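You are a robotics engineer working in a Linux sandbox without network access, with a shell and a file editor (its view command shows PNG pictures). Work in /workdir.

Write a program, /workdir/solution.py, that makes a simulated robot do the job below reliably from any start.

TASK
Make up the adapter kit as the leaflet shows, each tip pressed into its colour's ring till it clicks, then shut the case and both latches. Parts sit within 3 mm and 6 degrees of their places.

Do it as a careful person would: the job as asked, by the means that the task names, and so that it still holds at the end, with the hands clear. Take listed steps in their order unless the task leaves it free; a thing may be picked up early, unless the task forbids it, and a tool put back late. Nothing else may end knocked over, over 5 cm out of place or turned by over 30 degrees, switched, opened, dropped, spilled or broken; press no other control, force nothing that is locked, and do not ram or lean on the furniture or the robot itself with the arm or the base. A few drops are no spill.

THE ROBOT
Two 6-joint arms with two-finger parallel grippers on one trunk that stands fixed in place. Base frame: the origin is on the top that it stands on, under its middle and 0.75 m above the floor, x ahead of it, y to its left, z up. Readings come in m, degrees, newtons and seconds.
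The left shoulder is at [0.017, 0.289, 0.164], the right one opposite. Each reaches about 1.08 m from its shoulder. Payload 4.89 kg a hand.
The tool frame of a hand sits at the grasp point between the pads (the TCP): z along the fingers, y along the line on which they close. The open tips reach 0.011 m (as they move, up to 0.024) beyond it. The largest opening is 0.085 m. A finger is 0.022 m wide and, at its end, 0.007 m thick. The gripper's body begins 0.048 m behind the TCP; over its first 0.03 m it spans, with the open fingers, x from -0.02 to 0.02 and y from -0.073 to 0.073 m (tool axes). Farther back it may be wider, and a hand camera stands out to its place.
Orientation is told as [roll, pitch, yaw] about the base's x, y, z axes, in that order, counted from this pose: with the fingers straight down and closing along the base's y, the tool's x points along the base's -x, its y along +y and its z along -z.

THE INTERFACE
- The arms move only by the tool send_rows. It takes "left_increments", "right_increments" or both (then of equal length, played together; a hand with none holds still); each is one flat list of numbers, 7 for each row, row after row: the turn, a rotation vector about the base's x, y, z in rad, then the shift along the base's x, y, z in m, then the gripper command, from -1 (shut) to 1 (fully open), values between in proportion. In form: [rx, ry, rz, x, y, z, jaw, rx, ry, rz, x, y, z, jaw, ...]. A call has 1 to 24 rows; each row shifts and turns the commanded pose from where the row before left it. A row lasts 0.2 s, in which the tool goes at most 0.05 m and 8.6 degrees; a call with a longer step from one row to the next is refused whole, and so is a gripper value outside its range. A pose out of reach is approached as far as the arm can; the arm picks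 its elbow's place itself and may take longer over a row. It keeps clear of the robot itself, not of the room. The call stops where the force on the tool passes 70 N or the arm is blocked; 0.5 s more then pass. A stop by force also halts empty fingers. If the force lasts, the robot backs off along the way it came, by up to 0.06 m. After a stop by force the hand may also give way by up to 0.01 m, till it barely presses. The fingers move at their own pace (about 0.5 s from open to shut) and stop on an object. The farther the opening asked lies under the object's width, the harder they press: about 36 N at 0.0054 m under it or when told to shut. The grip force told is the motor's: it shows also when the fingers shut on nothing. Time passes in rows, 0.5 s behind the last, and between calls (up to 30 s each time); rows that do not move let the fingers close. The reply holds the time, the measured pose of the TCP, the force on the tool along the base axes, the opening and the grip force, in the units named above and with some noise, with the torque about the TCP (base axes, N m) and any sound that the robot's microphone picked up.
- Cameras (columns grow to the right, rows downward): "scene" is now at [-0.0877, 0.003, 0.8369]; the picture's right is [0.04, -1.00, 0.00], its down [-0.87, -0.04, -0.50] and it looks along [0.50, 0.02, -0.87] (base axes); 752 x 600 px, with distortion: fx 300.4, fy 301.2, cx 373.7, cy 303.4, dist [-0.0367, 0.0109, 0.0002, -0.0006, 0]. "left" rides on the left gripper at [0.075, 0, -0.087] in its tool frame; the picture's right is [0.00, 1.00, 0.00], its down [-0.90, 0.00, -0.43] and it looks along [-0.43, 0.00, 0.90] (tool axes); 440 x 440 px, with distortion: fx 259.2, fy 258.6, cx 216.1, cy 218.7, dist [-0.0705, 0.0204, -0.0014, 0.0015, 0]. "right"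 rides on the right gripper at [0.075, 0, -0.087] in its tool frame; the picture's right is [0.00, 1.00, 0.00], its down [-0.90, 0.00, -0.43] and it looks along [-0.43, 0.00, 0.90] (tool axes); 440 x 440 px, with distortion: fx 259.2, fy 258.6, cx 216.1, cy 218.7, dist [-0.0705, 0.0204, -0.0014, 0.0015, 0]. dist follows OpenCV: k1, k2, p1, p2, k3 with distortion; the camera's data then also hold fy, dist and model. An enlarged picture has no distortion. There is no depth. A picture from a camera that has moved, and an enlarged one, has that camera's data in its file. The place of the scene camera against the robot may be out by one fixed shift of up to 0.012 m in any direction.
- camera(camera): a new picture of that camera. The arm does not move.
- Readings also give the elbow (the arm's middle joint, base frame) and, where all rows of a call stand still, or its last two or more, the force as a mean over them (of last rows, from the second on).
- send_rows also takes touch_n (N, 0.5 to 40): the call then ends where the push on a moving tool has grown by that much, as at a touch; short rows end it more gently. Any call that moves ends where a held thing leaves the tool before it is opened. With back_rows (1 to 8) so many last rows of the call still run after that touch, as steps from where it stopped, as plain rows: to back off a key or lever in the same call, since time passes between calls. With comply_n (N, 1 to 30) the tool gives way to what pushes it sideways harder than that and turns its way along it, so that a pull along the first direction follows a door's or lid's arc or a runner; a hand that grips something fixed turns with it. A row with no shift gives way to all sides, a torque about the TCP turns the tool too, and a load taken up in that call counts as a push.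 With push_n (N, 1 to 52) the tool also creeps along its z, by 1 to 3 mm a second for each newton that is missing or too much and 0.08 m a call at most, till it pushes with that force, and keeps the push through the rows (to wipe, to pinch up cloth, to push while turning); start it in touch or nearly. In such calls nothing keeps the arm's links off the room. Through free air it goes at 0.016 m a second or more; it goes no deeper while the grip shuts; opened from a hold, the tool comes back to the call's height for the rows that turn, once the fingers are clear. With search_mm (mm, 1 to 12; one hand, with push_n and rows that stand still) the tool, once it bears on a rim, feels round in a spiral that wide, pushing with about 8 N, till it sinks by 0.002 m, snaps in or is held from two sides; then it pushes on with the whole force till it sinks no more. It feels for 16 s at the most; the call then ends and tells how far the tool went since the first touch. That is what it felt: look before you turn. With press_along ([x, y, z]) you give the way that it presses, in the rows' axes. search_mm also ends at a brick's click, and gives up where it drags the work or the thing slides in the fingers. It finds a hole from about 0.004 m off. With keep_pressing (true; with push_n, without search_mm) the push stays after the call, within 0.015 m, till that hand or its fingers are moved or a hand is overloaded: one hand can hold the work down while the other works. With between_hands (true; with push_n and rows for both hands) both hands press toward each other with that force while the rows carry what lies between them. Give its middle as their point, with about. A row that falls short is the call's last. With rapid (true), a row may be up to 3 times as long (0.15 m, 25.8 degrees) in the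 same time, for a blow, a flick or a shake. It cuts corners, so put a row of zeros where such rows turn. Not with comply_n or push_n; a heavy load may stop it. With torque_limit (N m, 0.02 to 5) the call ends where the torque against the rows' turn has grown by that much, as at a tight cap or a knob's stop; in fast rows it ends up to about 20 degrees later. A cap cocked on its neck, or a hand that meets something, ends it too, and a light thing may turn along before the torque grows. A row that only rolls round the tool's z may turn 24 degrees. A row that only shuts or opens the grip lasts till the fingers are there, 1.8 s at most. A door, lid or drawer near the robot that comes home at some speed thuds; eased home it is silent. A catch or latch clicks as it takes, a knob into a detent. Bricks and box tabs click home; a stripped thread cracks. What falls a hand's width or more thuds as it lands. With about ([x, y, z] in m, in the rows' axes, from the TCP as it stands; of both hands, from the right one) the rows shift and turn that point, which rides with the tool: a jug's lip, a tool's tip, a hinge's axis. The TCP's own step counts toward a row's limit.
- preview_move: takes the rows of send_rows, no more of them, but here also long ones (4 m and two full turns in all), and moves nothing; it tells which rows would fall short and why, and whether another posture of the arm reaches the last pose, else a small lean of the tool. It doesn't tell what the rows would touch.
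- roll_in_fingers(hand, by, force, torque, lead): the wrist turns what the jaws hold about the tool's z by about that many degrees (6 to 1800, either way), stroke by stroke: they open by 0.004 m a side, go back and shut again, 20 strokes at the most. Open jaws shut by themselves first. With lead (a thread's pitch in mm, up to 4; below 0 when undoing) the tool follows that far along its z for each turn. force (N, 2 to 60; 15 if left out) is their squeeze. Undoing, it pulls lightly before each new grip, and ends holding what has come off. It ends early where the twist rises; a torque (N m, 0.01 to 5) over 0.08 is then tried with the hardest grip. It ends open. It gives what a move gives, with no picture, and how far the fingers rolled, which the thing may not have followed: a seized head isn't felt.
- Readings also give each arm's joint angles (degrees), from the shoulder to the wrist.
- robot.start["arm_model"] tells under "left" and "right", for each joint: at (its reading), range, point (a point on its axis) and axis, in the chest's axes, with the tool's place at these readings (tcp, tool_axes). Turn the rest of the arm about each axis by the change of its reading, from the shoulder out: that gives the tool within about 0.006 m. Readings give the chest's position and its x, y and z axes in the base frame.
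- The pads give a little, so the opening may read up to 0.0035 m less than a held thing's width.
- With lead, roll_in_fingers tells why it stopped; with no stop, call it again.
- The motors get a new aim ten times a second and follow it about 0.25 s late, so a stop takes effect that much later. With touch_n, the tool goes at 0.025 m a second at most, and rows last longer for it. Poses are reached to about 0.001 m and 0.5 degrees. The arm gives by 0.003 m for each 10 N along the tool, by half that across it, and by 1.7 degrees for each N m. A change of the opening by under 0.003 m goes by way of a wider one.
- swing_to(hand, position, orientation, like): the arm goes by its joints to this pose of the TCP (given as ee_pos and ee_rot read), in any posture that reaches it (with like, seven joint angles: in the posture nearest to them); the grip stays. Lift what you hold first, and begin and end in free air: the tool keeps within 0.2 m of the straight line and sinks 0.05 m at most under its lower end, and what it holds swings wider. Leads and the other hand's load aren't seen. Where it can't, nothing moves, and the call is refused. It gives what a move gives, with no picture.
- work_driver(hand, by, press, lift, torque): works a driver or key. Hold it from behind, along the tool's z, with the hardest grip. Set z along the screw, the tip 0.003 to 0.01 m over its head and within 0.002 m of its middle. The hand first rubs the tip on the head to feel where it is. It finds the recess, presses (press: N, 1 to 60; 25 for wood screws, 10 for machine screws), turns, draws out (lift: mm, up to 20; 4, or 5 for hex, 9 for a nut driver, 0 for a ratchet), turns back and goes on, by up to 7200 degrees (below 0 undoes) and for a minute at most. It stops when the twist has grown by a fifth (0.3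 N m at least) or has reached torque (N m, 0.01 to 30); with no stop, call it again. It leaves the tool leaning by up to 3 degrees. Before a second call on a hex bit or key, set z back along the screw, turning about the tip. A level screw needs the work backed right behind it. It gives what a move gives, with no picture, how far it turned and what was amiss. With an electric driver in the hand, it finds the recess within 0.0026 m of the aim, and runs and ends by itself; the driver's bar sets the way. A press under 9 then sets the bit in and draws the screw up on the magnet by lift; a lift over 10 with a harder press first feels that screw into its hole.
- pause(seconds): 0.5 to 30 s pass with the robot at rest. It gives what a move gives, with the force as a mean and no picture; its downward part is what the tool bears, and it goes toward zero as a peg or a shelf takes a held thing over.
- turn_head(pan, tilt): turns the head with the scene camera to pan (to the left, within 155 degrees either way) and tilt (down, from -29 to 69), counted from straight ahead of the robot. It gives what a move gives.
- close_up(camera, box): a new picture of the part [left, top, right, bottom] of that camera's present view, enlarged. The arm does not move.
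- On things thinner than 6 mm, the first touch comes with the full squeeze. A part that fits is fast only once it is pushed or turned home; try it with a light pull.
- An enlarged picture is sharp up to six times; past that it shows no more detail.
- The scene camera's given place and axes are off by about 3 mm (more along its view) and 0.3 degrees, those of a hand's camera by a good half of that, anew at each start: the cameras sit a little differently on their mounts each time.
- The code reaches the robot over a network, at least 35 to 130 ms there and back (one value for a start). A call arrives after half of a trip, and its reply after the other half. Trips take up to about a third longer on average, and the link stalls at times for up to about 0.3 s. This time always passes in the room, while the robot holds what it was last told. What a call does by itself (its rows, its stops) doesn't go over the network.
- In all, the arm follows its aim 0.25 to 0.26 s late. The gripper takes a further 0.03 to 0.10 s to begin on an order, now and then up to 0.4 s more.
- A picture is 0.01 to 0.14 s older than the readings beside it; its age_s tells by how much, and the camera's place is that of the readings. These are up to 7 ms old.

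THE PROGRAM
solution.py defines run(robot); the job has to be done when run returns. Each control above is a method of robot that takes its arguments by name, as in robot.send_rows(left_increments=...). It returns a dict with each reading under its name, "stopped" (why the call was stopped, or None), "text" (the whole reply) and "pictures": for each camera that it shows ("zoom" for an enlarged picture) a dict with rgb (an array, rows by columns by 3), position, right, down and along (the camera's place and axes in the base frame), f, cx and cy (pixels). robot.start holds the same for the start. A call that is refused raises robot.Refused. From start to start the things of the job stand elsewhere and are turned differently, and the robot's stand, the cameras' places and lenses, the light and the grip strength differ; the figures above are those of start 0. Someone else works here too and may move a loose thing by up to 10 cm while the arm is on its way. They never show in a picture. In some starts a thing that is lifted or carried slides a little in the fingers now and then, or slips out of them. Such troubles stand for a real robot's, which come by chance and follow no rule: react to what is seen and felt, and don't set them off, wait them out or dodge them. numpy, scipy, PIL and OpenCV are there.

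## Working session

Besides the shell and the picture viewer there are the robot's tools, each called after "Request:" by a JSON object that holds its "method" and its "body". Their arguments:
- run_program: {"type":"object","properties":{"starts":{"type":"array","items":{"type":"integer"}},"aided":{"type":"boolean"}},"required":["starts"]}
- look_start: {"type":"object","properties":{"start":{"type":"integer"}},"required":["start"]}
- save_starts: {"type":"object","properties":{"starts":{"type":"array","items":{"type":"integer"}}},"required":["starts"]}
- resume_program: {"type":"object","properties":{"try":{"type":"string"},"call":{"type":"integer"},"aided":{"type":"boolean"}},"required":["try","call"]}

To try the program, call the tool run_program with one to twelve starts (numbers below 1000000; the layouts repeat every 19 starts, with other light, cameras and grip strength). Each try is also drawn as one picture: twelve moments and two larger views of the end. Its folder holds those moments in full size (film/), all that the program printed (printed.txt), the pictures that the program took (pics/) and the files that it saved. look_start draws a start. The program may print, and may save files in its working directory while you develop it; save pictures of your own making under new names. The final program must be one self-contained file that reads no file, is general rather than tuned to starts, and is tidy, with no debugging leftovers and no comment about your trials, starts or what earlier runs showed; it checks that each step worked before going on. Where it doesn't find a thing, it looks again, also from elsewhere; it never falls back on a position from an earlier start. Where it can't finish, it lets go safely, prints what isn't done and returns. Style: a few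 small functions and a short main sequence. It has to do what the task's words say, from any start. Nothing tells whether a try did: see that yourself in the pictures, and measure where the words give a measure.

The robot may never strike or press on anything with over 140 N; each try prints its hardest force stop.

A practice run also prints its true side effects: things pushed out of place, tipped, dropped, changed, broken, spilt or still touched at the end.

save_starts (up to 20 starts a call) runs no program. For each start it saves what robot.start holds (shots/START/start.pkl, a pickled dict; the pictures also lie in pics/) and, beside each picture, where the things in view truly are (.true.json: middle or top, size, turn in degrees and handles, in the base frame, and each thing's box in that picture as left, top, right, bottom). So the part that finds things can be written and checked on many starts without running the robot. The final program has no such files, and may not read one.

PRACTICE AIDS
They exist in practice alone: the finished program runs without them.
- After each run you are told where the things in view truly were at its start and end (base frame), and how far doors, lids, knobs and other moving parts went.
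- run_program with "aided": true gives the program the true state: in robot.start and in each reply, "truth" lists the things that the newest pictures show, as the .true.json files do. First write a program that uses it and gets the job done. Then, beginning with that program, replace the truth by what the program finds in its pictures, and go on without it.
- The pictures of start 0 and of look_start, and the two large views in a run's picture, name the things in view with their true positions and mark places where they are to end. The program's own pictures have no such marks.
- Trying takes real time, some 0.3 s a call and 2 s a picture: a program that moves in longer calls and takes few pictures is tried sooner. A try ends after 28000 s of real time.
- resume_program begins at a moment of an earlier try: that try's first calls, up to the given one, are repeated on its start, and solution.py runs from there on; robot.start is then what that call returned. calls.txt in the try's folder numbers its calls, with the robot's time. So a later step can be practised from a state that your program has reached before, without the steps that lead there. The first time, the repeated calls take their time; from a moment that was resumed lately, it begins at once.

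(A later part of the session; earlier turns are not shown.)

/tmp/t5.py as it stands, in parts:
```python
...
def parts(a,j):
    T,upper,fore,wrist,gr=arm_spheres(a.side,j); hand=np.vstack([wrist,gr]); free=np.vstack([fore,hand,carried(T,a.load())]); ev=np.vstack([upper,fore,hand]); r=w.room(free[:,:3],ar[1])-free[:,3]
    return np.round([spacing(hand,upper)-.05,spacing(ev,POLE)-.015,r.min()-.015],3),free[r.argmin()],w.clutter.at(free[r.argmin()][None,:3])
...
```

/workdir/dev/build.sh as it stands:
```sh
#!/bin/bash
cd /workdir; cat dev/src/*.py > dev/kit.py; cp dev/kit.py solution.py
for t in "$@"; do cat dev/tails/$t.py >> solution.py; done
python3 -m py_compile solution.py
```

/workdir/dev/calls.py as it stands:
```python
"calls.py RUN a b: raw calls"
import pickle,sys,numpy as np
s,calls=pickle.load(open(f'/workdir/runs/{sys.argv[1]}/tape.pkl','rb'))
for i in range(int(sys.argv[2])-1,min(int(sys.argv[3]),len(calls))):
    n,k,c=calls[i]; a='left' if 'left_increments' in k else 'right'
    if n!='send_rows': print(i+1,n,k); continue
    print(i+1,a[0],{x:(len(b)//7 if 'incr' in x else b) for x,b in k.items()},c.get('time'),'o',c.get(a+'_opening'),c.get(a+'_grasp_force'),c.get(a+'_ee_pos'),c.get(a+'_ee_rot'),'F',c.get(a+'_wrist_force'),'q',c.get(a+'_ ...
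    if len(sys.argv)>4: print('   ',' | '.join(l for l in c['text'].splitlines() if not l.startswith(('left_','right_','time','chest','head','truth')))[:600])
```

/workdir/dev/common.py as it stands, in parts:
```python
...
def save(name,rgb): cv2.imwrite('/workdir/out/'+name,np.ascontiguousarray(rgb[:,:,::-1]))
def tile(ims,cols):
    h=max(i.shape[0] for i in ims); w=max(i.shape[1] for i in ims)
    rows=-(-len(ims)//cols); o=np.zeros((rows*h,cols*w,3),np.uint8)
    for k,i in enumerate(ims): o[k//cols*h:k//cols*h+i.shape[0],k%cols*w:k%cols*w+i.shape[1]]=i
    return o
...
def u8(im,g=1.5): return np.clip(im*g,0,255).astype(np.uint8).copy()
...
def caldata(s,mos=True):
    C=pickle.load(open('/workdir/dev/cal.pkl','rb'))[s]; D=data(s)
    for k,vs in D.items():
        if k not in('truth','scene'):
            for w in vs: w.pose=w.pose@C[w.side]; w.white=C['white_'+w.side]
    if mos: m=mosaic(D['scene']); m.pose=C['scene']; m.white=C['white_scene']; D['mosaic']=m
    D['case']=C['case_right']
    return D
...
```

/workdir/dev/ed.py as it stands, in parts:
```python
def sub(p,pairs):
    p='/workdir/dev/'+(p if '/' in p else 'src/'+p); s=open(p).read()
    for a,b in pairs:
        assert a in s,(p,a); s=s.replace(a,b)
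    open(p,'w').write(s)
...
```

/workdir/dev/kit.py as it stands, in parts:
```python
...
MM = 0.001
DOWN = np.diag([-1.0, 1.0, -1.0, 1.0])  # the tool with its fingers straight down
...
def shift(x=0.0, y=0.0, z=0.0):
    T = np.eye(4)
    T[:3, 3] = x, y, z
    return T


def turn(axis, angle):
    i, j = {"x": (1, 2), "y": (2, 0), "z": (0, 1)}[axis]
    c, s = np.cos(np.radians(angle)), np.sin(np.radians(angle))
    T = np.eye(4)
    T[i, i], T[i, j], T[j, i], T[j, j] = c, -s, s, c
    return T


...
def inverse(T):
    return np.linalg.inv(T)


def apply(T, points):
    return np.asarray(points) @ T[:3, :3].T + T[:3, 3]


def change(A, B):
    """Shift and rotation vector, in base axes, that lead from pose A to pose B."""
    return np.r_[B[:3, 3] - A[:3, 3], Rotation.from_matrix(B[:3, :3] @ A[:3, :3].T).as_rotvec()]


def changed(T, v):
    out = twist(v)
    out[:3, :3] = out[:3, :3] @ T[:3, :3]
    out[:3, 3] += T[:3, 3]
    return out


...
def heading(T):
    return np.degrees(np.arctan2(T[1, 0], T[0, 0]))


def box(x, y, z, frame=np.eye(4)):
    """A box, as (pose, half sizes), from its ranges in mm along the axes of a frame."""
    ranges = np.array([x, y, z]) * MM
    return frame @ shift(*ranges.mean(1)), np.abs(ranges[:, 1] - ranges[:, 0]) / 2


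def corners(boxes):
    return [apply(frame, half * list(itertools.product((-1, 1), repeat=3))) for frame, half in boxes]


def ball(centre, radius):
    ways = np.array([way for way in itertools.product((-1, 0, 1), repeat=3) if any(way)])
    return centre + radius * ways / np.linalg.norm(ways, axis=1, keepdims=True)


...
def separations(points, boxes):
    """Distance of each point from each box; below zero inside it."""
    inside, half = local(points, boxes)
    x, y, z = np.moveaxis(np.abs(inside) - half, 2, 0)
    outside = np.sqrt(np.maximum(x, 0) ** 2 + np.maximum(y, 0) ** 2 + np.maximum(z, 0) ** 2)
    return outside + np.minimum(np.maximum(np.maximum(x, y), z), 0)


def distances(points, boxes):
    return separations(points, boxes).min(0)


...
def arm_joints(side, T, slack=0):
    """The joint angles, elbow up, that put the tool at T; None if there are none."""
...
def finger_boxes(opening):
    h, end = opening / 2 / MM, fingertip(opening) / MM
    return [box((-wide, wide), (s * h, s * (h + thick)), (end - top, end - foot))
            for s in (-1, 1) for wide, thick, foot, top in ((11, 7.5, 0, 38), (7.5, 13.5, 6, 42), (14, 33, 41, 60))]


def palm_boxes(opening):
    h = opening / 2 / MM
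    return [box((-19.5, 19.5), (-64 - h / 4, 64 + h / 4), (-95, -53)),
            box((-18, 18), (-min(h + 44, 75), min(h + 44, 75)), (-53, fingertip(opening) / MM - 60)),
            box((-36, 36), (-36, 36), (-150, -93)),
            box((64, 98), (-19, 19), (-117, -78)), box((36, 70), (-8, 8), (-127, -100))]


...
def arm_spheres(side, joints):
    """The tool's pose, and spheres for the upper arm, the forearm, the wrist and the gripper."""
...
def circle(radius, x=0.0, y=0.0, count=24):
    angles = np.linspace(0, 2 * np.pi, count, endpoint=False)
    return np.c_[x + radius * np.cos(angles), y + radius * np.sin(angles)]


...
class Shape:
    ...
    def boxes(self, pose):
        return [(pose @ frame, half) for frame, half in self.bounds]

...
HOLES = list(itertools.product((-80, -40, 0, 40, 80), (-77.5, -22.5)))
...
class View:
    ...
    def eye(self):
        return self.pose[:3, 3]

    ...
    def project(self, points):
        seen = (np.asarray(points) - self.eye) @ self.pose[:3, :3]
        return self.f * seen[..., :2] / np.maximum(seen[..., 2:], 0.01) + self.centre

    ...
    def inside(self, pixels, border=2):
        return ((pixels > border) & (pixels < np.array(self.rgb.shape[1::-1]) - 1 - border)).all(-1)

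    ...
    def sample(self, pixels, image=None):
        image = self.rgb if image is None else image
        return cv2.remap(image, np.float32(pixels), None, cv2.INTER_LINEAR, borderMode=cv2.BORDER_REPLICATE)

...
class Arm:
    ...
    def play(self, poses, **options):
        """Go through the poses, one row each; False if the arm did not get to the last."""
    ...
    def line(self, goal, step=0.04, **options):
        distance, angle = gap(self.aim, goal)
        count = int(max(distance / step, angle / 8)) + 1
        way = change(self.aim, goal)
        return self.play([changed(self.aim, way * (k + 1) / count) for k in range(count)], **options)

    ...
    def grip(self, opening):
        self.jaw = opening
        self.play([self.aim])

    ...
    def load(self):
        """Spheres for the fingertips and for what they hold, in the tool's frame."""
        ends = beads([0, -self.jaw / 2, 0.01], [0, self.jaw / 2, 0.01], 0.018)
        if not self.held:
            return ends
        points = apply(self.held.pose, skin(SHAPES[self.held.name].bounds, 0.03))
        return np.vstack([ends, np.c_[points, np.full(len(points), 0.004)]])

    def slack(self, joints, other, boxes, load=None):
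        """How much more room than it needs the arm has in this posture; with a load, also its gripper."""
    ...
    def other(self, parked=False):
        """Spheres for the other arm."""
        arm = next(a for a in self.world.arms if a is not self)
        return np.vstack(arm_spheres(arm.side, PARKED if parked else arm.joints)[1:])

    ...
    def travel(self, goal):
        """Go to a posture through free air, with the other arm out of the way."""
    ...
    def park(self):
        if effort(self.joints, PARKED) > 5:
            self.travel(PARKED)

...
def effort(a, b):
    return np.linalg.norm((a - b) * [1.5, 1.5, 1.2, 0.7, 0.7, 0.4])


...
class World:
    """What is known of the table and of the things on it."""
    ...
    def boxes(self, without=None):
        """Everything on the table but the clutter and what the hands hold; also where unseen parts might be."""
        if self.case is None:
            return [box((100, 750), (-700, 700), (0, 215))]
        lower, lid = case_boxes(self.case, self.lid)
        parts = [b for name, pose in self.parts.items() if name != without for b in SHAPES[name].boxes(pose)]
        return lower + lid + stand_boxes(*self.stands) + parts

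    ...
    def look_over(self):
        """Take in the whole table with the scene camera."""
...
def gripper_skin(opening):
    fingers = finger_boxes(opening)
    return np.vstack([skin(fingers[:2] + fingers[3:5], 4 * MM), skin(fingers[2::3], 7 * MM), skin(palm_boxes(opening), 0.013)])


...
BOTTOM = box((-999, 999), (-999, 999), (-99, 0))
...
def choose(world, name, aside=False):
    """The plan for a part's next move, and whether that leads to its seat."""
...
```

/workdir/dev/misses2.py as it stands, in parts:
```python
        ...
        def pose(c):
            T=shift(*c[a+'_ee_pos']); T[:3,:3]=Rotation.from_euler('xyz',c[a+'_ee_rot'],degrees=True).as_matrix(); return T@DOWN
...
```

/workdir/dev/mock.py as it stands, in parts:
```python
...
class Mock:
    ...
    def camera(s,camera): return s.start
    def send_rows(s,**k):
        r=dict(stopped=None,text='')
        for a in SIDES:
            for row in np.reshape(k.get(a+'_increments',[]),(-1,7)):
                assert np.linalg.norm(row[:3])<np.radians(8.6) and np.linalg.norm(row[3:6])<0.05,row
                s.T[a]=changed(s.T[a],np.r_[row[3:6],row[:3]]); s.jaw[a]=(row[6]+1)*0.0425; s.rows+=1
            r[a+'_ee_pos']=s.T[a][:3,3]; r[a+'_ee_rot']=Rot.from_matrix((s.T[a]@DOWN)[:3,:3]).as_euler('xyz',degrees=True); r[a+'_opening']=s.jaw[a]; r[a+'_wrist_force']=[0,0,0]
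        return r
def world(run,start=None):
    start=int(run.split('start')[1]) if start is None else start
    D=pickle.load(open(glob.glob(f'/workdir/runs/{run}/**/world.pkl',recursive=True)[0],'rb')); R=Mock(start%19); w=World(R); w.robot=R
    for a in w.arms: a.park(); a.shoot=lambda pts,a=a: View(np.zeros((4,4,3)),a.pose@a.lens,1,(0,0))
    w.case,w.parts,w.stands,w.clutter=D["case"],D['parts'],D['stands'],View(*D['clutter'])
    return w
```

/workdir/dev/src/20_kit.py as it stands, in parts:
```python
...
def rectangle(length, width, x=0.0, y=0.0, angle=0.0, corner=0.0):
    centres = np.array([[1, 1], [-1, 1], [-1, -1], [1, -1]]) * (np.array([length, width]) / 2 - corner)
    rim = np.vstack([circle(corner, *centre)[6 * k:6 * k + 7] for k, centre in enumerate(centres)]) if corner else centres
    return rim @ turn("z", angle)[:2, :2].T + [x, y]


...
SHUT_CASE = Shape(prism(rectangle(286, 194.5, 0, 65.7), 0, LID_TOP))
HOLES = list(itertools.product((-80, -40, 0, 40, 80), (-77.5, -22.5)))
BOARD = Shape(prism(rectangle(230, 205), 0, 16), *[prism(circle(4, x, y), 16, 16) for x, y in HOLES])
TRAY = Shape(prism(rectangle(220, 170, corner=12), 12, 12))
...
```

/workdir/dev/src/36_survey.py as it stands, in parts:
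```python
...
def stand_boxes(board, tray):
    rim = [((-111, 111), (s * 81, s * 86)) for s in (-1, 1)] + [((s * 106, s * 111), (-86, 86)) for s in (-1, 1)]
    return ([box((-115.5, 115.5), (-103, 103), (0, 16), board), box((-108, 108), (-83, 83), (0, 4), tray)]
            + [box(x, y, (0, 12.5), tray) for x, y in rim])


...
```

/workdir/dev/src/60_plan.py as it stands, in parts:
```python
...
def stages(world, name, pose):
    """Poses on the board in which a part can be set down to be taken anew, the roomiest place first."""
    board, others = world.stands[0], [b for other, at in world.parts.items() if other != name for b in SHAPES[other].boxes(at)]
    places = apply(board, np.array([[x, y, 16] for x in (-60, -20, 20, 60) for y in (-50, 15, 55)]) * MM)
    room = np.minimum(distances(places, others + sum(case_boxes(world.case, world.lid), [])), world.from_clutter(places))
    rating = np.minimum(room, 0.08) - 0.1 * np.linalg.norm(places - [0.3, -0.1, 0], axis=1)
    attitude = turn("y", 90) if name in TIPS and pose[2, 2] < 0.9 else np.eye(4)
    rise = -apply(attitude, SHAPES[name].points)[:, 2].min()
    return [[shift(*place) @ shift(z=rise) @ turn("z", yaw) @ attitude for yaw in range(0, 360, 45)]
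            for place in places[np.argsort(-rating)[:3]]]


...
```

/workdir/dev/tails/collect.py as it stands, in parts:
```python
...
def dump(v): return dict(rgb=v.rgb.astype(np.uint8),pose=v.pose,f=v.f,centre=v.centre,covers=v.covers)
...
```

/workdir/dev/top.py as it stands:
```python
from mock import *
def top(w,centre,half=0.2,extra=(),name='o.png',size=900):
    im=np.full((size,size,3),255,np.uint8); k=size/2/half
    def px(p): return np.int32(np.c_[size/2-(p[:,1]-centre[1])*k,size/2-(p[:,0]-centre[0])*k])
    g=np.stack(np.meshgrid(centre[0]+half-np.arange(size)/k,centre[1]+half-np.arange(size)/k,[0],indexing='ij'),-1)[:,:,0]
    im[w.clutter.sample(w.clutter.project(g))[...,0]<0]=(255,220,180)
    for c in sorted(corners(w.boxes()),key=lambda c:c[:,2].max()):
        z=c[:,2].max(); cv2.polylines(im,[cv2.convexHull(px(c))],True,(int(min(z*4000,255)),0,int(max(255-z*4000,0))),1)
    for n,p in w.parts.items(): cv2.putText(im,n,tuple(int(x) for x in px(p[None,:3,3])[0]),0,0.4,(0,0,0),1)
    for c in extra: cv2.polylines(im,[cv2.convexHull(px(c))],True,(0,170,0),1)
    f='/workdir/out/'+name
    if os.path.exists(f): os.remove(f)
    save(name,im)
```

```bash
cd /workdir/dev; export OMP_NUM_THREADS=1; python3 calls.py 028_start15 378 383 t | cut -c1-420
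cat > t1.py <<'E'
from top import *
w=world('off/purple15',15)
print(w.parts['purple'].round(3), w.stands[0].round(3))
plan,_=choose(w,'purple'); T=plan.pick.part@plan.grip.tool; print(T.round(3),plan.pick.opening)
sk=apply(T,gripper_skin(plan.pick.opening)); s=separations(sk,w.boxes('purple')+[BOTTOM]); 
for i in np.argsort(s.min(1))[:4]: print(i,s[i].min()*1000,gripper_skin(plan.pick.opening)[s[i].argmin()]*1000)
q=arm_joints(plan.arm.side,T); print(q)
_,up,fo,wr,gr=arm_spheres(plan.arm.side,q); print(wr.round(3))
top(w,[0.28,-0.15],0.3,corners([(T@f,h) for f,h in finger_boxes(0.026)+palm_boxes(0.026)])+[ball(s[:3],s[3]) for s in wr])
for s,p in ((2,[210.5,-333.6]),(17,[211,-323.8]),(17,[206,-176.6])):
    w=world(f'off/{s}',s); print(s,(apply(inverse(w.stands[0]),np.r_[p,0]/1000)*1000).round(1),(w.stands[0][:3,3]*1000).round(1),heading(w.stands[0]))
E
python3 t1.py
```

```text
378 r {'right_increments': 19} 764.6 o 0.0263 0.1 [0.2813, -0.1245, 0.0958] [-0.3, 70.2, 133.8] F [0.5, 0.6, -0.5] q [65.4, 19.4, 0.0, 124.4, 98.6, 151.3, -41.0] None
    right joints allow a turn about the tool's z of: [210.0, -130.0]
379 close_up {'camera': 'right', 'box': [161, 265, 269, 373]}
380 r {'right_increments': 1} 765.5 o 0.0263 0.1 [0.2815, -0.1239, 0.0719] [-0.4, 70.2, 133.7] F [0.3, -0.7, -0.3] q [65.4, 22.7, 0.0, 124.9, 102.3, 151.3, -40.8] None
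    right joints allow a turn about the tool's z of: [210.0, -130.0]
381 r {'right_increments': 11, 'touch_n': 3} 768.0 o 0.0263 0.0 [0.2817, -0.1237, 0.0429] [-0.6, 69.9, 133.5] F [0.2, -1.2, 1.4] q [65.3, 26.7, 0.0, 125.7, 107.8, 151.1, -41.4] stopped in row 9 (right hand): the force on the tool changed by as muc
    right joints allow a turn about the tool's z of: [210.0, -130.0] | stopped in row 9 (right hand): the force on the tool changed by as much as was asked; the commanded pose now lies on the row's line, as far along as the tool got
382 r {'right_increments': 1} 768.8 o 0.0263 0.1 [0.2816, -0.1244, 0.043] [-0.6, 70.0, 133.5] F [-0.3, -1.0, 0.4] q [65.3, 26.6, 0.0, 125.8, 107.7, 151.2, -41.3] None
    right joints allow a turn about the tool's z of: [210.0, -130.0]
383 r {'right_increments': 4} 770.1 o 0.0263 0.0 [0.2816, -0.1239, 0.103] [-0.5, 70.0, 133.7] F [0.6, 0.6, 0.6] q [65.4, 18.4, 0.0, 124.1, 97.7, 151.2, -41.2] None
    right joints allow a turn about the tool's z of: [210.0, -130.0]
[[-0.003 -0.716 -0.698  0.296]
 [-0.002 -0.698  0.716 -0.139]
 [-1.     0.003  0.     0.022]
 [ 0.     0.     0.     1.   ]] [[-0.002  1.     0.     0.282]
 [-1.    -0.002 -0.    -0.199]
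 [-0.    -0.     1.    -0.   ]
 [ 0.     0.     0.     1.   ]]
[[ 0.239 -0.716  0.656  0.282]
 [-0.245 -0.698 -0.673 -0.124]
 [ 0.94   0.    -0.342  0.036]
 [ 0.     0.     0.     1.   ]] 0.0259
12 1.7567313574457493 [-11.         20.45       24.0411036]
74 4.4455743495181235 [-36. -36. -93.]
71 5.501338805548481 [-36. -36. -93.]
73 6.686827382314684 [-36. -36. -93.]
[ 65.36478934  27.69302174 125.84953458 108.8844354  151.26043835
 -41.58396053]
[[ 0.215 -0.082  0.189  0.043]
 [ 0.182 -0.066  0.189  0.043]
 [ 0.148 -0.051  0.189  0.043]
 [ 0.115 -0.036  0.189  0.043]
 [ 0.081 -0.02   0.189  0.043]
 [ 0.093 -0.026  0.189  0.043]
 [ 0.103 -0.004  0.166  0.043]
 [ 0.113  0.017  0.143  0.043]
 [ 0.123  0.039  0.119  0.043]
 [ 0.114  0.048  0.124  0.041]
 [ 0.134  0.027  0.113  0.041]
 [ 0.154  0.007  0.103  0.041]
 [ 0.174 -0.013  0.093  0.041]
 [ 0.193 -0.033  0.082  0.041]]
2 [  83.9 -121.7    0. ] [ 332.3 -250.    -0. ] -90.1265357697871
17 [  73.4 -122.3    0. ] [ 333.3 -250.4   -0. ] -89.99256202430927
17 [ -73.8 -127.3    0. ] [ 333.3 -250.4   -0. ] -89.99256202430927
```

View /workdir/out/o.png

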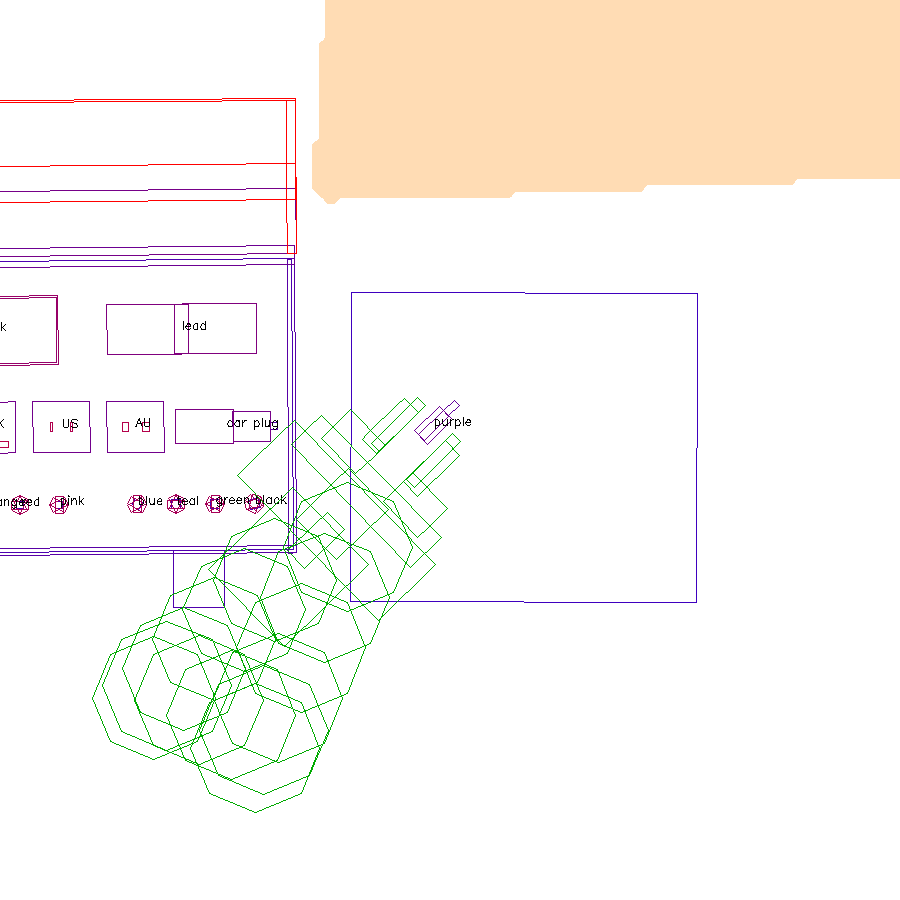

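```bash
cd /workdir/dev; export OMP_NUM_THREADS=1; ls -la /workdir/runs/*/data.pkl /workdir/runs/*/tape.pkl | awk '{print $5,$9}'; cat sheet2.py
```

```text
27914372 /workdir/runs/015_start0/data.pkl
25584447 /workdir/runs/016_start1/data.pkl
24419674 /workdir/runs/016_start2/data.pkl
25584591 /workdir/runs/016_start3/data.pkl
23254910 /workdir/runs/016_start4/data.pkl
26749591 /workdir/runs/016_start5/data.pkl
23255046 /workdir/runs/016_start6/data.pkl
24419530 /workdir/runs/016_start7/data.pkl
24419836 /workdir/runs/016_start8/data.pkl
23254926 /workdir/runs/016_start9/data.pkl
26749221 /workdir/runs/017_start10/data.pkl
27914000 /workdir/runs/017_start11/data.pkl
26749224 /workdir/runs/017_start12/data.pkl
26749222 /workdir/runs/017_start13/data.pkl
25584824 /workdir/runs/017_start14/data.pkl
27914138 /workdir/runs/017_start15/data.pkl
26749359 /workdir/runs/017_start16/data.pkl
26749223 /workdir/runs/017_start17/data.pkl
29079150 /workdir/runs/017_start18/data.pkl
28941884 /workdir/runs/026_start0/tape.pkl
32628480 /workdir/runs/027_start0/tape.pkl
38098884 /workdir/runs/027_start1/tape.pkl
28636445 /workdir/runs/027_start10/tape.pkl
7371566 /workdir/runs/027_start13/tape.pkl
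15755932 /workdir/runs/027_start16/tape.pkl
30368637 /workdir/runs/027_start3/tape.pkl
34424901 /workdir/runs/027_start4/tape.pkl
30955873 /workdir/runs/027_start6/tape.pkl
33056732 /workdir/runs/027_start8/tape.pkl
8457651 /workdir/runs/027_start9/tape.pkl
24221629 /workdir/runs/028_start13/tape.pkl
34512594 /workdir/runs/028_start15/tape.pkl
21219200 /workdir/runs/028_start7/tape.pkl
23025875 /workdir/runs/028_start9/tape.pkl
import sys
from common import *
run=sys.argv[1]; idx=[int(a) for a in sys.argv[4:]]; cols=int(sys.argv[2]); k=float(sys.argv[3])
ims=[]
for i in idx:
    f=glob.glob(f'/workdir/runs/{run}/pics/{i:03d}_*.png')
    if f: im=cv2.resize(u8(cv2.imread(f[0])[:,:,::-1],1.3),None,fx=k,fy=k,interpolation=cv2.INTER_AREA); cv2.putText(im,str(i),(3,16),0,0.6,(255,0,0),2); ims.append(im)
if os.path.exists('/workdir/out/o.png'): os.remove('/workdir/out/o.png')
save('o.png',tile(ims,cols))
```

```bash
cd /workdir/dev; export OMP_NUM_THREADS=1; cat > t1.py <<'E'
from mock import *
ims=[]
for s,names in ((17,('pink','teal')),(2,('pink',))):
    D=caldata(s,mos=False); w=world(f'off/{s}',s); B=w.stands[0]
    print([k for k in D])
    for n in names:
        for v in D[n if n in D else [k for k in D if n in k][0]]:
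            im=u8(v.rgb,1.4)
            for c in corners([box((-115,115),(-102.5,102.5),(0,16),B)]):
                px=v.project(c)
                for i,j in itertools.combinations(range(8),2):
                    if bin(i^j).count('1')==1:
                        for u in v.project(np.linspace(c[i],c[j],150)):
                            if v.inside(u): im[int(round(u[1])),int(round(u[0]))]=(255,0,255)
            ims.append(im)
os.remove('/workdir/out/o.png'); save('o.png',tile(ims,3))
E
python3 t1.py
```

```text
['truth', 'scene', 'cal_left', 'tied white lead', 'white power brick', 'black car plug', 'cal_right', 'orange barrel tip', 'flat pin mains head', 'red barrel tip', 'yellow barrel tip', 'pink barrel tip', 'round pin mains head', 'three pin mains head', 'white barrel tip', 'teal barrel tip', 'slant pin mains head', 'case']
['truth', 'scene', 'cal_left', 'white power brick', 'black car plug', 'tied white lead', 'cal_right', 'white barrel tip', 'yellow barrel tip', 'orange barrel tip', 'three pin mains head', 'pink barrel tip', 'teal barrel tip', 'flat pin mains head', 'slant pin mains head', 'round pin mains head', 'case']
```

View /workdir/out/o.png

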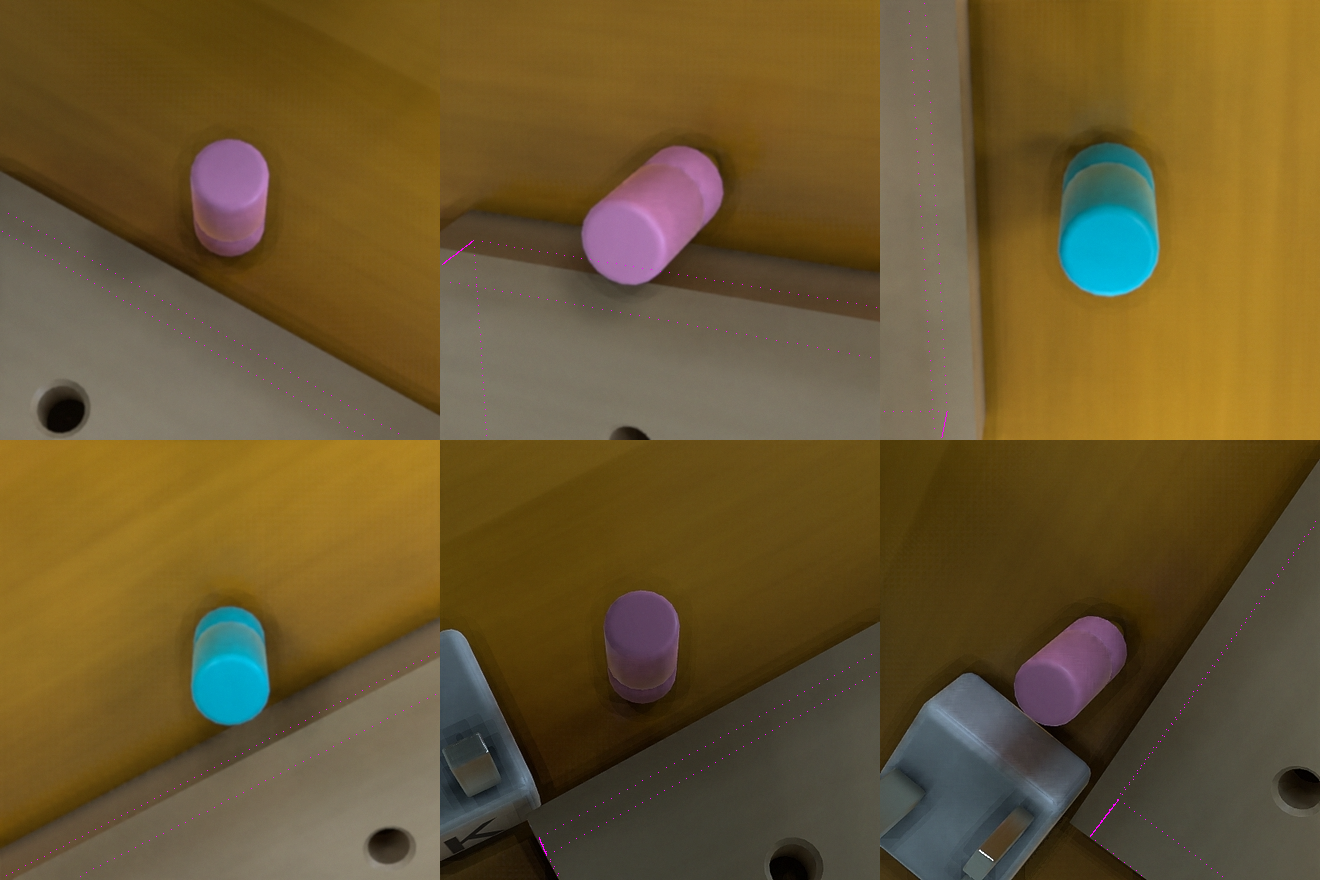

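```bash
cd /workdir/dev; export OMP_NUM_THREADS=1; cat > t1.py <<'E'
from mock import *
ims=[]
for s in (17,9,3,5):
    D=caldata(s); w=world(f'off/{s}',s); B=w.stands[0]; m=D['mosaic']
    xs=np.arange(-135,135,0.45); ys=np.arange(125,-125,-0.45); X,Y=np.meshgrid(xs,ys)
    im=u8(m.sample(m.project(apply(B,np.dstack([X,Y,0*X+16])*MM))),1.5)
    for x in (-115,115): im[::4,int(round((x+135)/0.45))]=(255,0,255)
    for y in (-102.5,102.5): im[int(round((125-y)/0.45)),::4]=(255,0,255)
    for x,y in HOLES: cv2.circle(im,(int(round((x+135)/0.45)),int(round((125-y)/0.45))),1,(255,0,255))
    ims.append(im)
os.remove('/workdir/out/o.png'); save('o.png',tile(ims,2))
E
python3 t1.py
```

```text
(no output)
```

View /workdir/out/o.png

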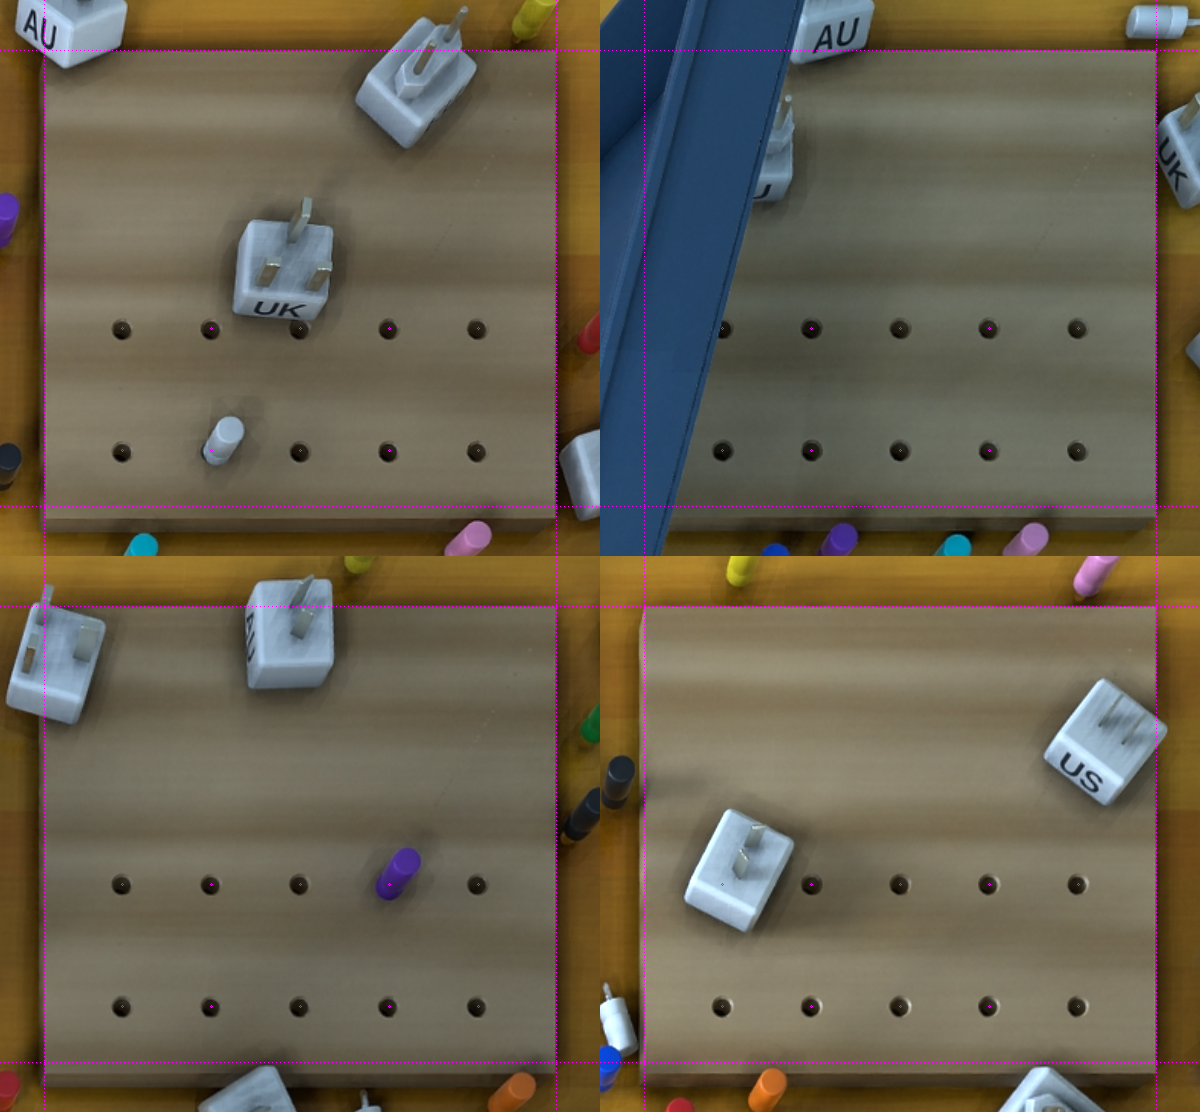

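```bash
cd /workdir/dev; export OMP_NUM_THREADS=1; cat > t1.py <<'E'
import pickle,numpy as np
s,calls=pickle.load(open('/workdir/runs/028_start15/tape.pkl','rb'))
for i in (380,381,382,383,390,391,392,393,400,401,402,403,410,411,412,413):
    c=calls[i-1][2]; print(i,c['right_ee_pos'],c['right_wrist_force'],c['right_torque'])
for t in calls[378][2].get('truth') or []: print(t)
E
python3 t1.py | cut -c1-250
```

```text
380 [0.2815, -0.1239, 0.0719] [0.3, -0.7, -0.3] [-0.04, 0.02, -0.02]
381 [0.2817, -0.1237, 0.0429] [0.2, -1.2, 1.4] [0.09, 0.08, -0.01]
382 [0.2816, -0.1244, 0.043] [-0.3, -1.0, 0.4] [0.06, 0.07, -0.02]
383 [0.2816, -0.1239, 0.103] [0.6, 0.6, 0.6] [-0.02, -0.02, -0.03]
390 [0.2819, -0.1253, 0.0703] [-0.5, 0.0, 0.3] [0.01, 0.03, 0.01]
391 [0.2811, -0.125, 0.0432] [0.5, 0.1, 0.4] [0.01, -0.01, -0.01]
392 [0.2811, -0.125, 0.0432] [0.1, 0.2, -0.1] [0.0, 0.0, 0.01]
393 [0.2811, -0.1237, 0.1028] [-0.2, -0.6, 0.1] [0.0, -0.03, -0.02]
400 [0.2826, -0.125, 0.0708] [-0.7, 0.8, -0.4] [-0.01, -0.03, 0.01]
401 [0.2821, -0.1258, 0.043] [-0.7, 0.8, 0.3] [0.04, 0.05, 0.04]
402 [0.2821, -0.1257, 0.043] [0.7, 0.5, -0.3] [0.0, -0.01, 0.01]
403 [0.2817, -0.1258, 0.1037] [0.1, -0.2, 0.6] [-0.01, 0.0, 0.02]
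410 [0.2812, -0.1261, 0.0722] [-0.4, 0.1, -0.2] [-0.02, -0.01, -0.06]
411 [0.2812, -0.1242, 0.0432] [-0.1, -0.1, 0.9] [0.03, 0.02, 0.01]
412 [0.2813, -0.125, 0.0432] [-0.2, -0.2, 0.2] [0.04, 0.03, 0.0]
413 [0.2802, -0.1255, 0.1034] [-0.4, -0.3, 0.5] [0.01, 0.03, 0.04]
{'name': 'kit case', 'centre': [0.305, 0.098, 0.011], 'size': [0.29, 0.205, 0.022], 'yaw': -90.0, 'tilt': 0, 'foot_top_z': [0.0, 0.022]}
{'name': 'white power brick', 'centre': [0.36, 0.166, 0.023], 'size': [0.11, 0.046, 0.03], 'yaw': 90.0, 'tilt': 0, 'foot_top_z': [0.008, 0.038]}
{'name': 'tied white lead', 'centre': [0.36, 0.029, 0.02], 'size': [0.1, 0.034, 0.024], 'yaw': 90.0, 'tilt': 0, 'foot_top_z': [0.008, 0.032]}
{'name': 'black car plug', 'centre': [0.296, -0.002, 0.02], 'size': [0.068, 0.023, 0.023], 'yaw': -90.0, 'tilt': 0, 'foot_top_z': [0.008, 0.031]}
{'name': 'slant pin mains head', 'centre': [0.295, 0.059, 0.027], 'size': [0.038, 0.034, 0.037], 'yaw': -90.0, 'tilt': 0, 'foot_top_z': [0.008, 0.045]}
{'name': 'round pin mains head', 'centre': [0.295, 0.209, 0.033], 'size': [0.038, 0.034, 0.049], 'yaw': -89.0, 'tilt': 0, 'foot_top_z': [0.008, 0.057]}
{'name': 'flat pin mains head', 'centre': [0.295, 0.109, 0.026], 'size': [0.038, 0.034, 0.036], 'yaw': 90.0, 'tilt': 0, 'foot_top_z': [0.008, 0.044]}
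{'name': 'three pin mains head', 'centre': [0.296, 0.159, 0.029], 'size': [0.038, 0.034, 0.042], 'yaw': -89.0, 'tilt': 0, 'foot_top_z': [0.008, 0.05]}
{'name': 'white barrel tip', 'centre': [0.243, 0.215, 0.026], 'size': [0.012, 0.012, 0.033], 'yaw': -103.0, 'tilt': 0, 'foot_top_z': [0.009, 0.042]}
{'name': 'yellow barrel tip', 'centre': [0.243, 0.188, 0.026], 'size': [0.012, 0.012, 0.033], 'yaw': -160.0, 'tilt': 0, 'foot_top_z': [0.009, 0.042]}
{'name': 'orange barrel tip', 'centre': [0.243, 0.162, 0.026], 'size': [0.012, 0.012, 0.033], 'yaw': 59.0, 'tilt': 1, 'foot_top_z': [0.009, 0.042]}
{'name': 'red barrel tip', 'centre': [0.243, 0.136, 0.026], 'size': [0.012, 0.012, 0.033], 'yaw': -70.0, 'tilt': 0, 'foot_top_z': [0.009, 0.042]}
{'name': 'pink barrel tip', 'centre': [0.244, 0.11, 0.026], 'size': [0.012, 0.012, 0.033], 'yaw': -153.0, 'tilt': 0, 'foot_top_z': [0.009, 0.042]}
{'name': 'purple barrel tip', 'centre': [0.3, -0.143, 0.022], 'size': [0.012, 0.012, 0.033], 'yaw': -135.0, 'tilt': 90, 'foot_top_z': [0.014, 0.03]}
{'name': 'teal barrel tip', 'centre': [0.244, 0.032, 0.026], 'size': [0.012, 0.012, 0.033], 'yaw': -100.0, 'tilt': 0, 'foot_top_z': [0.009, 0.042]}
{'name': 'green barrel tip', 'centre': [0.244, 0.006, 0.026], 'size': [0.012, 0.012, 0.033], 'yaw': -27.0, 'tilt': 0, 'foot_top_z': [0.009, 0.042]}
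```

```bash
cd /workdir/dev; export OMP_NUM_THREADS=1; cat ed.py; python3 - <<'E'
from ed import *
sub('20_kit.py',[("(-77.5, -22.5)))","(-75, -20)))"),("rectangle(230, 205)","rectangle(230, 210)")])
sub('36_survey.py',[("(-103, 103), (0, 16), board","(-105.5, 105.5), (0, 16), board")])
sub('60_plan.py',[("for y in (-50, 15, 55)]","for y in (-47.5, 17, 57)]")])
import pickle,glob,numpy as np
for f in glob.glob('/workdir/runs/off/*/world.pkl'):
    D=pickle.load(open(f,'rb')); T=np.eye(4); T[1,3]=-0.0025; D['stands'][0]=D['stands'][0]@T; pickle.dump(D,open(f,'wb'))
E
cat > tails/probe.py <<'E'

def run(robot):
    w=World(robot); w.look_over()
    T={t['name']:t for t in robot.start['truth']}
    for a in w.arms: a.park()
    T.update({t['name']:t for t in robot.camera(camera='scene')['truth']})
    tip=T['white barrel tip']; top=np.r_[tip['centre'][:2],tip['foot_top_z'][1]]; print(tip)
    extra=[box(*[(-500*s,500*s) for s in t['size']],shift(*t['centre'])@turn('z',t['yaw'])) for n,t in T.items() if n not in('white barrel tip','kit case') and 'size' in t and 'yaw' in t]
    boxes=w.boxes()+extra; w.boxes=lambda without=None: boxes; w.missing=lambda:[]
    for roll,zs,y in ((0,(-60,-72,-82,-92,-105,-120,-135,-150,-170),0),(45,(-82,-92,-105,-120,-140),0),(90,(-105,-120,-140),0),(0,(-72,-92),0.03),(0,(-72,-92),-0.03)):
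        for z in zs:
            opts=[]
            for arm,h,tilt in itertools.product(w.arms,range(0,360,10),(88,80)):
                Rm=turn('z',h)@turn('y',tilt)@DOWN@turn('z',roll)
                P=[shift(*top)@shift(z=r)@Rm@shift(0,-y,-z*MM) for r in (0.036 if z<-90 else 0.025,0.11)]
                q=[arm_joints(arm.side,p) for p in P]
                if all(x is not None for x in q):
                    s=min(arm.slack(x,arm.other(True),boxes) for x in q); g=distances(apply(P[0],gripper_skin(0.026)),boxes+[BOTTOM]).min()
                    if s>-0.005 and g>0.002: opts.append((effort(q[1],arm.joints)-3*tilt,h,tilt,arm,P,q))
            if not opts: print(roll,z,'none'); continue
            _,h,tilt,arm,P,q=min(opts,key=lambda o:o[0]); arm.jaw=0.026
            try: arm.travel(q[1])
            except Trouble as e: print(e); continue
            ok=arm.play([changed(P[1],change(P[1],P[0])*k) for k in np.linspace(0.1,1,22)],touch_n=3)
            c=apply(inverse(arm.pose),top)*1000
            r=robot.send_rows(**{arm.side+'_increments':[0,0,0,0,0,-0.0015,arm.jaw/0.0425-1]+[0,0,0,0,0,0,arm.jaw/0.0425-1]*3}); arm.aim=shift(z=-0.0015)@arm.aim
            F,tq=np.array(r[arm.side+'_wrist_force']),np.array(r[arm.side+'_torque'])
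            print('roll',roll,'z',z,'y',y,arm.side,h,tilt,'free' if ok else 'touch',c.round(1),'r',np.hypot(*c[:2]).round(1),F,'lever',(np.cross(F,tq)/(F@F)*1000).round(),'expect',((top-arm.pose[:3,3])*1000).round())
            arm.line(P[1])
E
./build.sh probe
```

```text
def sub(p,pairs):
    p='/workdir/dev/'+(p if '/' in p else 'src/'+p); s=open(p).read()
    for a,b in pairs:
        assert a in s,(p,a); s=s.replace(a,b)
    open(p,'w').write(s)
def between(p,a,b,new):
    p='/workdir/dev/'+(p if '/' in p else 'src/'+p); s=open(p).read(); i=s.index(a); j=s.index(b,i+1) if b else len(s)
    open(p,'w').write(s[:i]+new+s[j:])
```

Request:
{"method": "run_program", "body": {"starts": [17], "aided": true}}

```text
start 17: the program ran to its end; ended at 166 s after 75 calls; force stops 0; side effects: none; picture: runs/029_start17/film.png
truly, at the start (base frame, m): kit case middle [0.355, 0.05, 0.011], turned -90.0 degrees; white power brick middle [0.401, 0.369, 0.019], turned -74.0 degrees; tied white lead middle [0.298, 0.338, 0.016], turned 61.0 degrees; black car plug middle [0.219, 0.423, 0.012], turned -163.0 degrees; slant pin mains head middle [0.451, -0.146, 0.028], turned 37.0 degrees; round pin mains head middle [0.414, -0.298, 0.041], turned 137.0 degrees; flat pin mains head middle [0.25, -0.395, 0.018], turned -73.0 degrees; three pin mains head middle [0.331, -0.239, 0.037], turned -95.0 degrees; white barrel tip middle [0.255, -0.213, 0.023], turned -143.0 degrees; yellow barrel tip middle [0.45, -0.354, 0.017], turned -95.0 degrees; orange barrel tip middle [0.363, -0.464, 0.017], turned -55.0 degrees; red barrel tip middle [0.308, -0.383, 0.017], turned 123.0 degrees; purple barrel tip middle [0.356, -0.115, 0.017], turned -7.0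 degrees; blue barrel tip middle [0.224, 0.023, 0.017], turned -155.0 degrees; teal barrel tip middle [0.206, -0.176, 0.017], turned -70.0 degrees; green barrel tip middle [0.486, -0.317, 0.017], turned 156.0 degrees
truly, at the end (base frame, m): kit case middle [0.355, 0.05, 0.011], turned -90.0 degrees; white power brick middle [0.401, 0.369, 0.019], turned -74.0 degrees; tied white lead middle [0.298, 0.338, 0.016], turned 61.0 degrees; black car plug middle [0.219, 0.423, 0.012], turned -163.0 degrees; slant pin mains head middle [0.451, -0.146, 0.028], turned 37.0 degrees; round pin mains head middle [0.414, -0.298, 0.041], turned 137.0 degrees; flat pin mains head middle [0.25, -0.395, 0.018], turned -73.0 degrees; three pin mains head middle [0.331, -0.239, 0.037], turned -95.0 degrees; yellow barrel tip middle [0.45, -0.354, 0.017], turned -95.0 degrees; red barrel tip middle [0.308, -0.383, 0.017], turned 123.0 degrees; pink barrel tip middle [0.211, -0.323, 0.017], turned -21.0 degrees; purple barrel tip middle [0.356, -0.115, 0.017], turned -7.0 degrees; blue barrel tip middle [0.224, 0.023, 0.017], turned -155.0 degrees; teal barrel tip middle [0.206, -0.176, 0.017], turned -70.0 degrees; green barrel tip middle [0.486, -0.317, 0.017], turned 156.0 degrees; black barrel tip middle [0.246, -0.116, 0.017], turned 104.0 degrees
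{'name': 'white barrel tip', 'centre': [0.255, -0.213, 0.023], 'size': [0.012, 0.012, 0.033], 'yaw': -143.0, 'tilt': 0, 'foot_top_z': [0.006, 0.039]}
0 -60 none
0 -72 none
roll 0 z -82 y 0 left 280 80 touch [-28.5  -0.2 -77.4] r 28.5 [0.5 2.1 4.4] lever [  9. -53.  24.] expect [ 14. -80. -14.]
roll 0 z -92 y 0 left 280 80 touch [-52.9   0.3 -83.6] r 52.9 [-1.2  0.9  2.9] lever [ 14. -50.  21.] expect [ 16. -90. -38.]
roll 0 z -105 y 0 left 280 80 touch [-54.1   1.1 -93.9] r 54.1 [-0.7  1.4  2.7] lever [ -7. -72.  35.] expect [  19. -100.  -37.]
roll 0 z -120 y 0 left 280 88 touch [ -53.1    0.2 -118. ] r 53.1 [0.3 0.9 2.1] lever [  7. -73.  31.] expect [  21. -118.  -48.]
roll 0 z -135 y 0 left 280 88 touch [ -37.6   -0.6 -134.3] r 37.6 [0.6 0.2 2.7] lever [ 38. -96.  -1.] expect [  23. -134.  -33.]
roll 0 z -150 y 0 left 280 88 touch [ -37.5    0.5 -147.6] r 37.5 [1.3 0.7 1.8] lever [  8. -72.  22.] expect [  26. -146.  -33.]
roll 0 z -170 y 0 left 280 88 touch [-4.330e+01 -1.000e-01 -1.682e+02] r 43.3 [0.4 0.1 1.7] lever [  11. -167.    7.] expect [  29. -167.  -37.]
45 -82 none
roll 45 z -92 y 0 right 60 88 free [-25.6  23.8 -90.9] r 35.0 [ 0.1 -0.6  0.3] lever [-46. -13. -11.] expect [ 47.  79. -32.]
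roll 45 z -105 y 0 right 60 88 touch [ -26.4   25.2 -103.5] r 36.6 [-1.2 -0.3  2.5] lever [17. 82. 18.] expect [ 53.  90. -33.]
roll 45 z -120 y 0 right 60 88 touch [ -25.8   26.7 -119.6] r 37.1 [-1.4 -0.4  3.5] lever [36. 75. 23.] expect [ 60. 105. -32.]
roll 45 z -140 y 0 right 60 88 touch [ -26.4   26.2 -138.8] r 37.2 [-0.1  0.2  2.1] lever [ 80. 150. -11.] expect [ 70. 121. -33.]
90 -105 none
90 -120 none
90 -140 none
roll 0 z -72 y 0.03 left 280 80 touch [-27.   30.2 -66. ] r 40.5 [-1.4  2.5  4. ] lever [ -5. -42.  25.] expect [ 42. -63. -15.]
roll 0 z -92 y 0.03 left 290 80 free [-35.5  30.1 -86.6] r 46.6 [ 0.6 -0.2 -0.3] lever [  4. -49.  41.] expect [ 60. -76. -20.]
roll 0 z -72 y -0.03 right 20 80 touch [-26.4 -30.6 -66.1] r 40.4 [0.8 0.4 4. ] lever [ 80.   9. -17.] expect [ 76.  -5. -15.]
roll 0 z -92 y -0.03 right 50 88 free [-36.2 -29.8 -92.2] r 46.9 [-0.2  0.1  0.1] lever [-33.  17. -83.] expect [ 83.  52. -33.]
```

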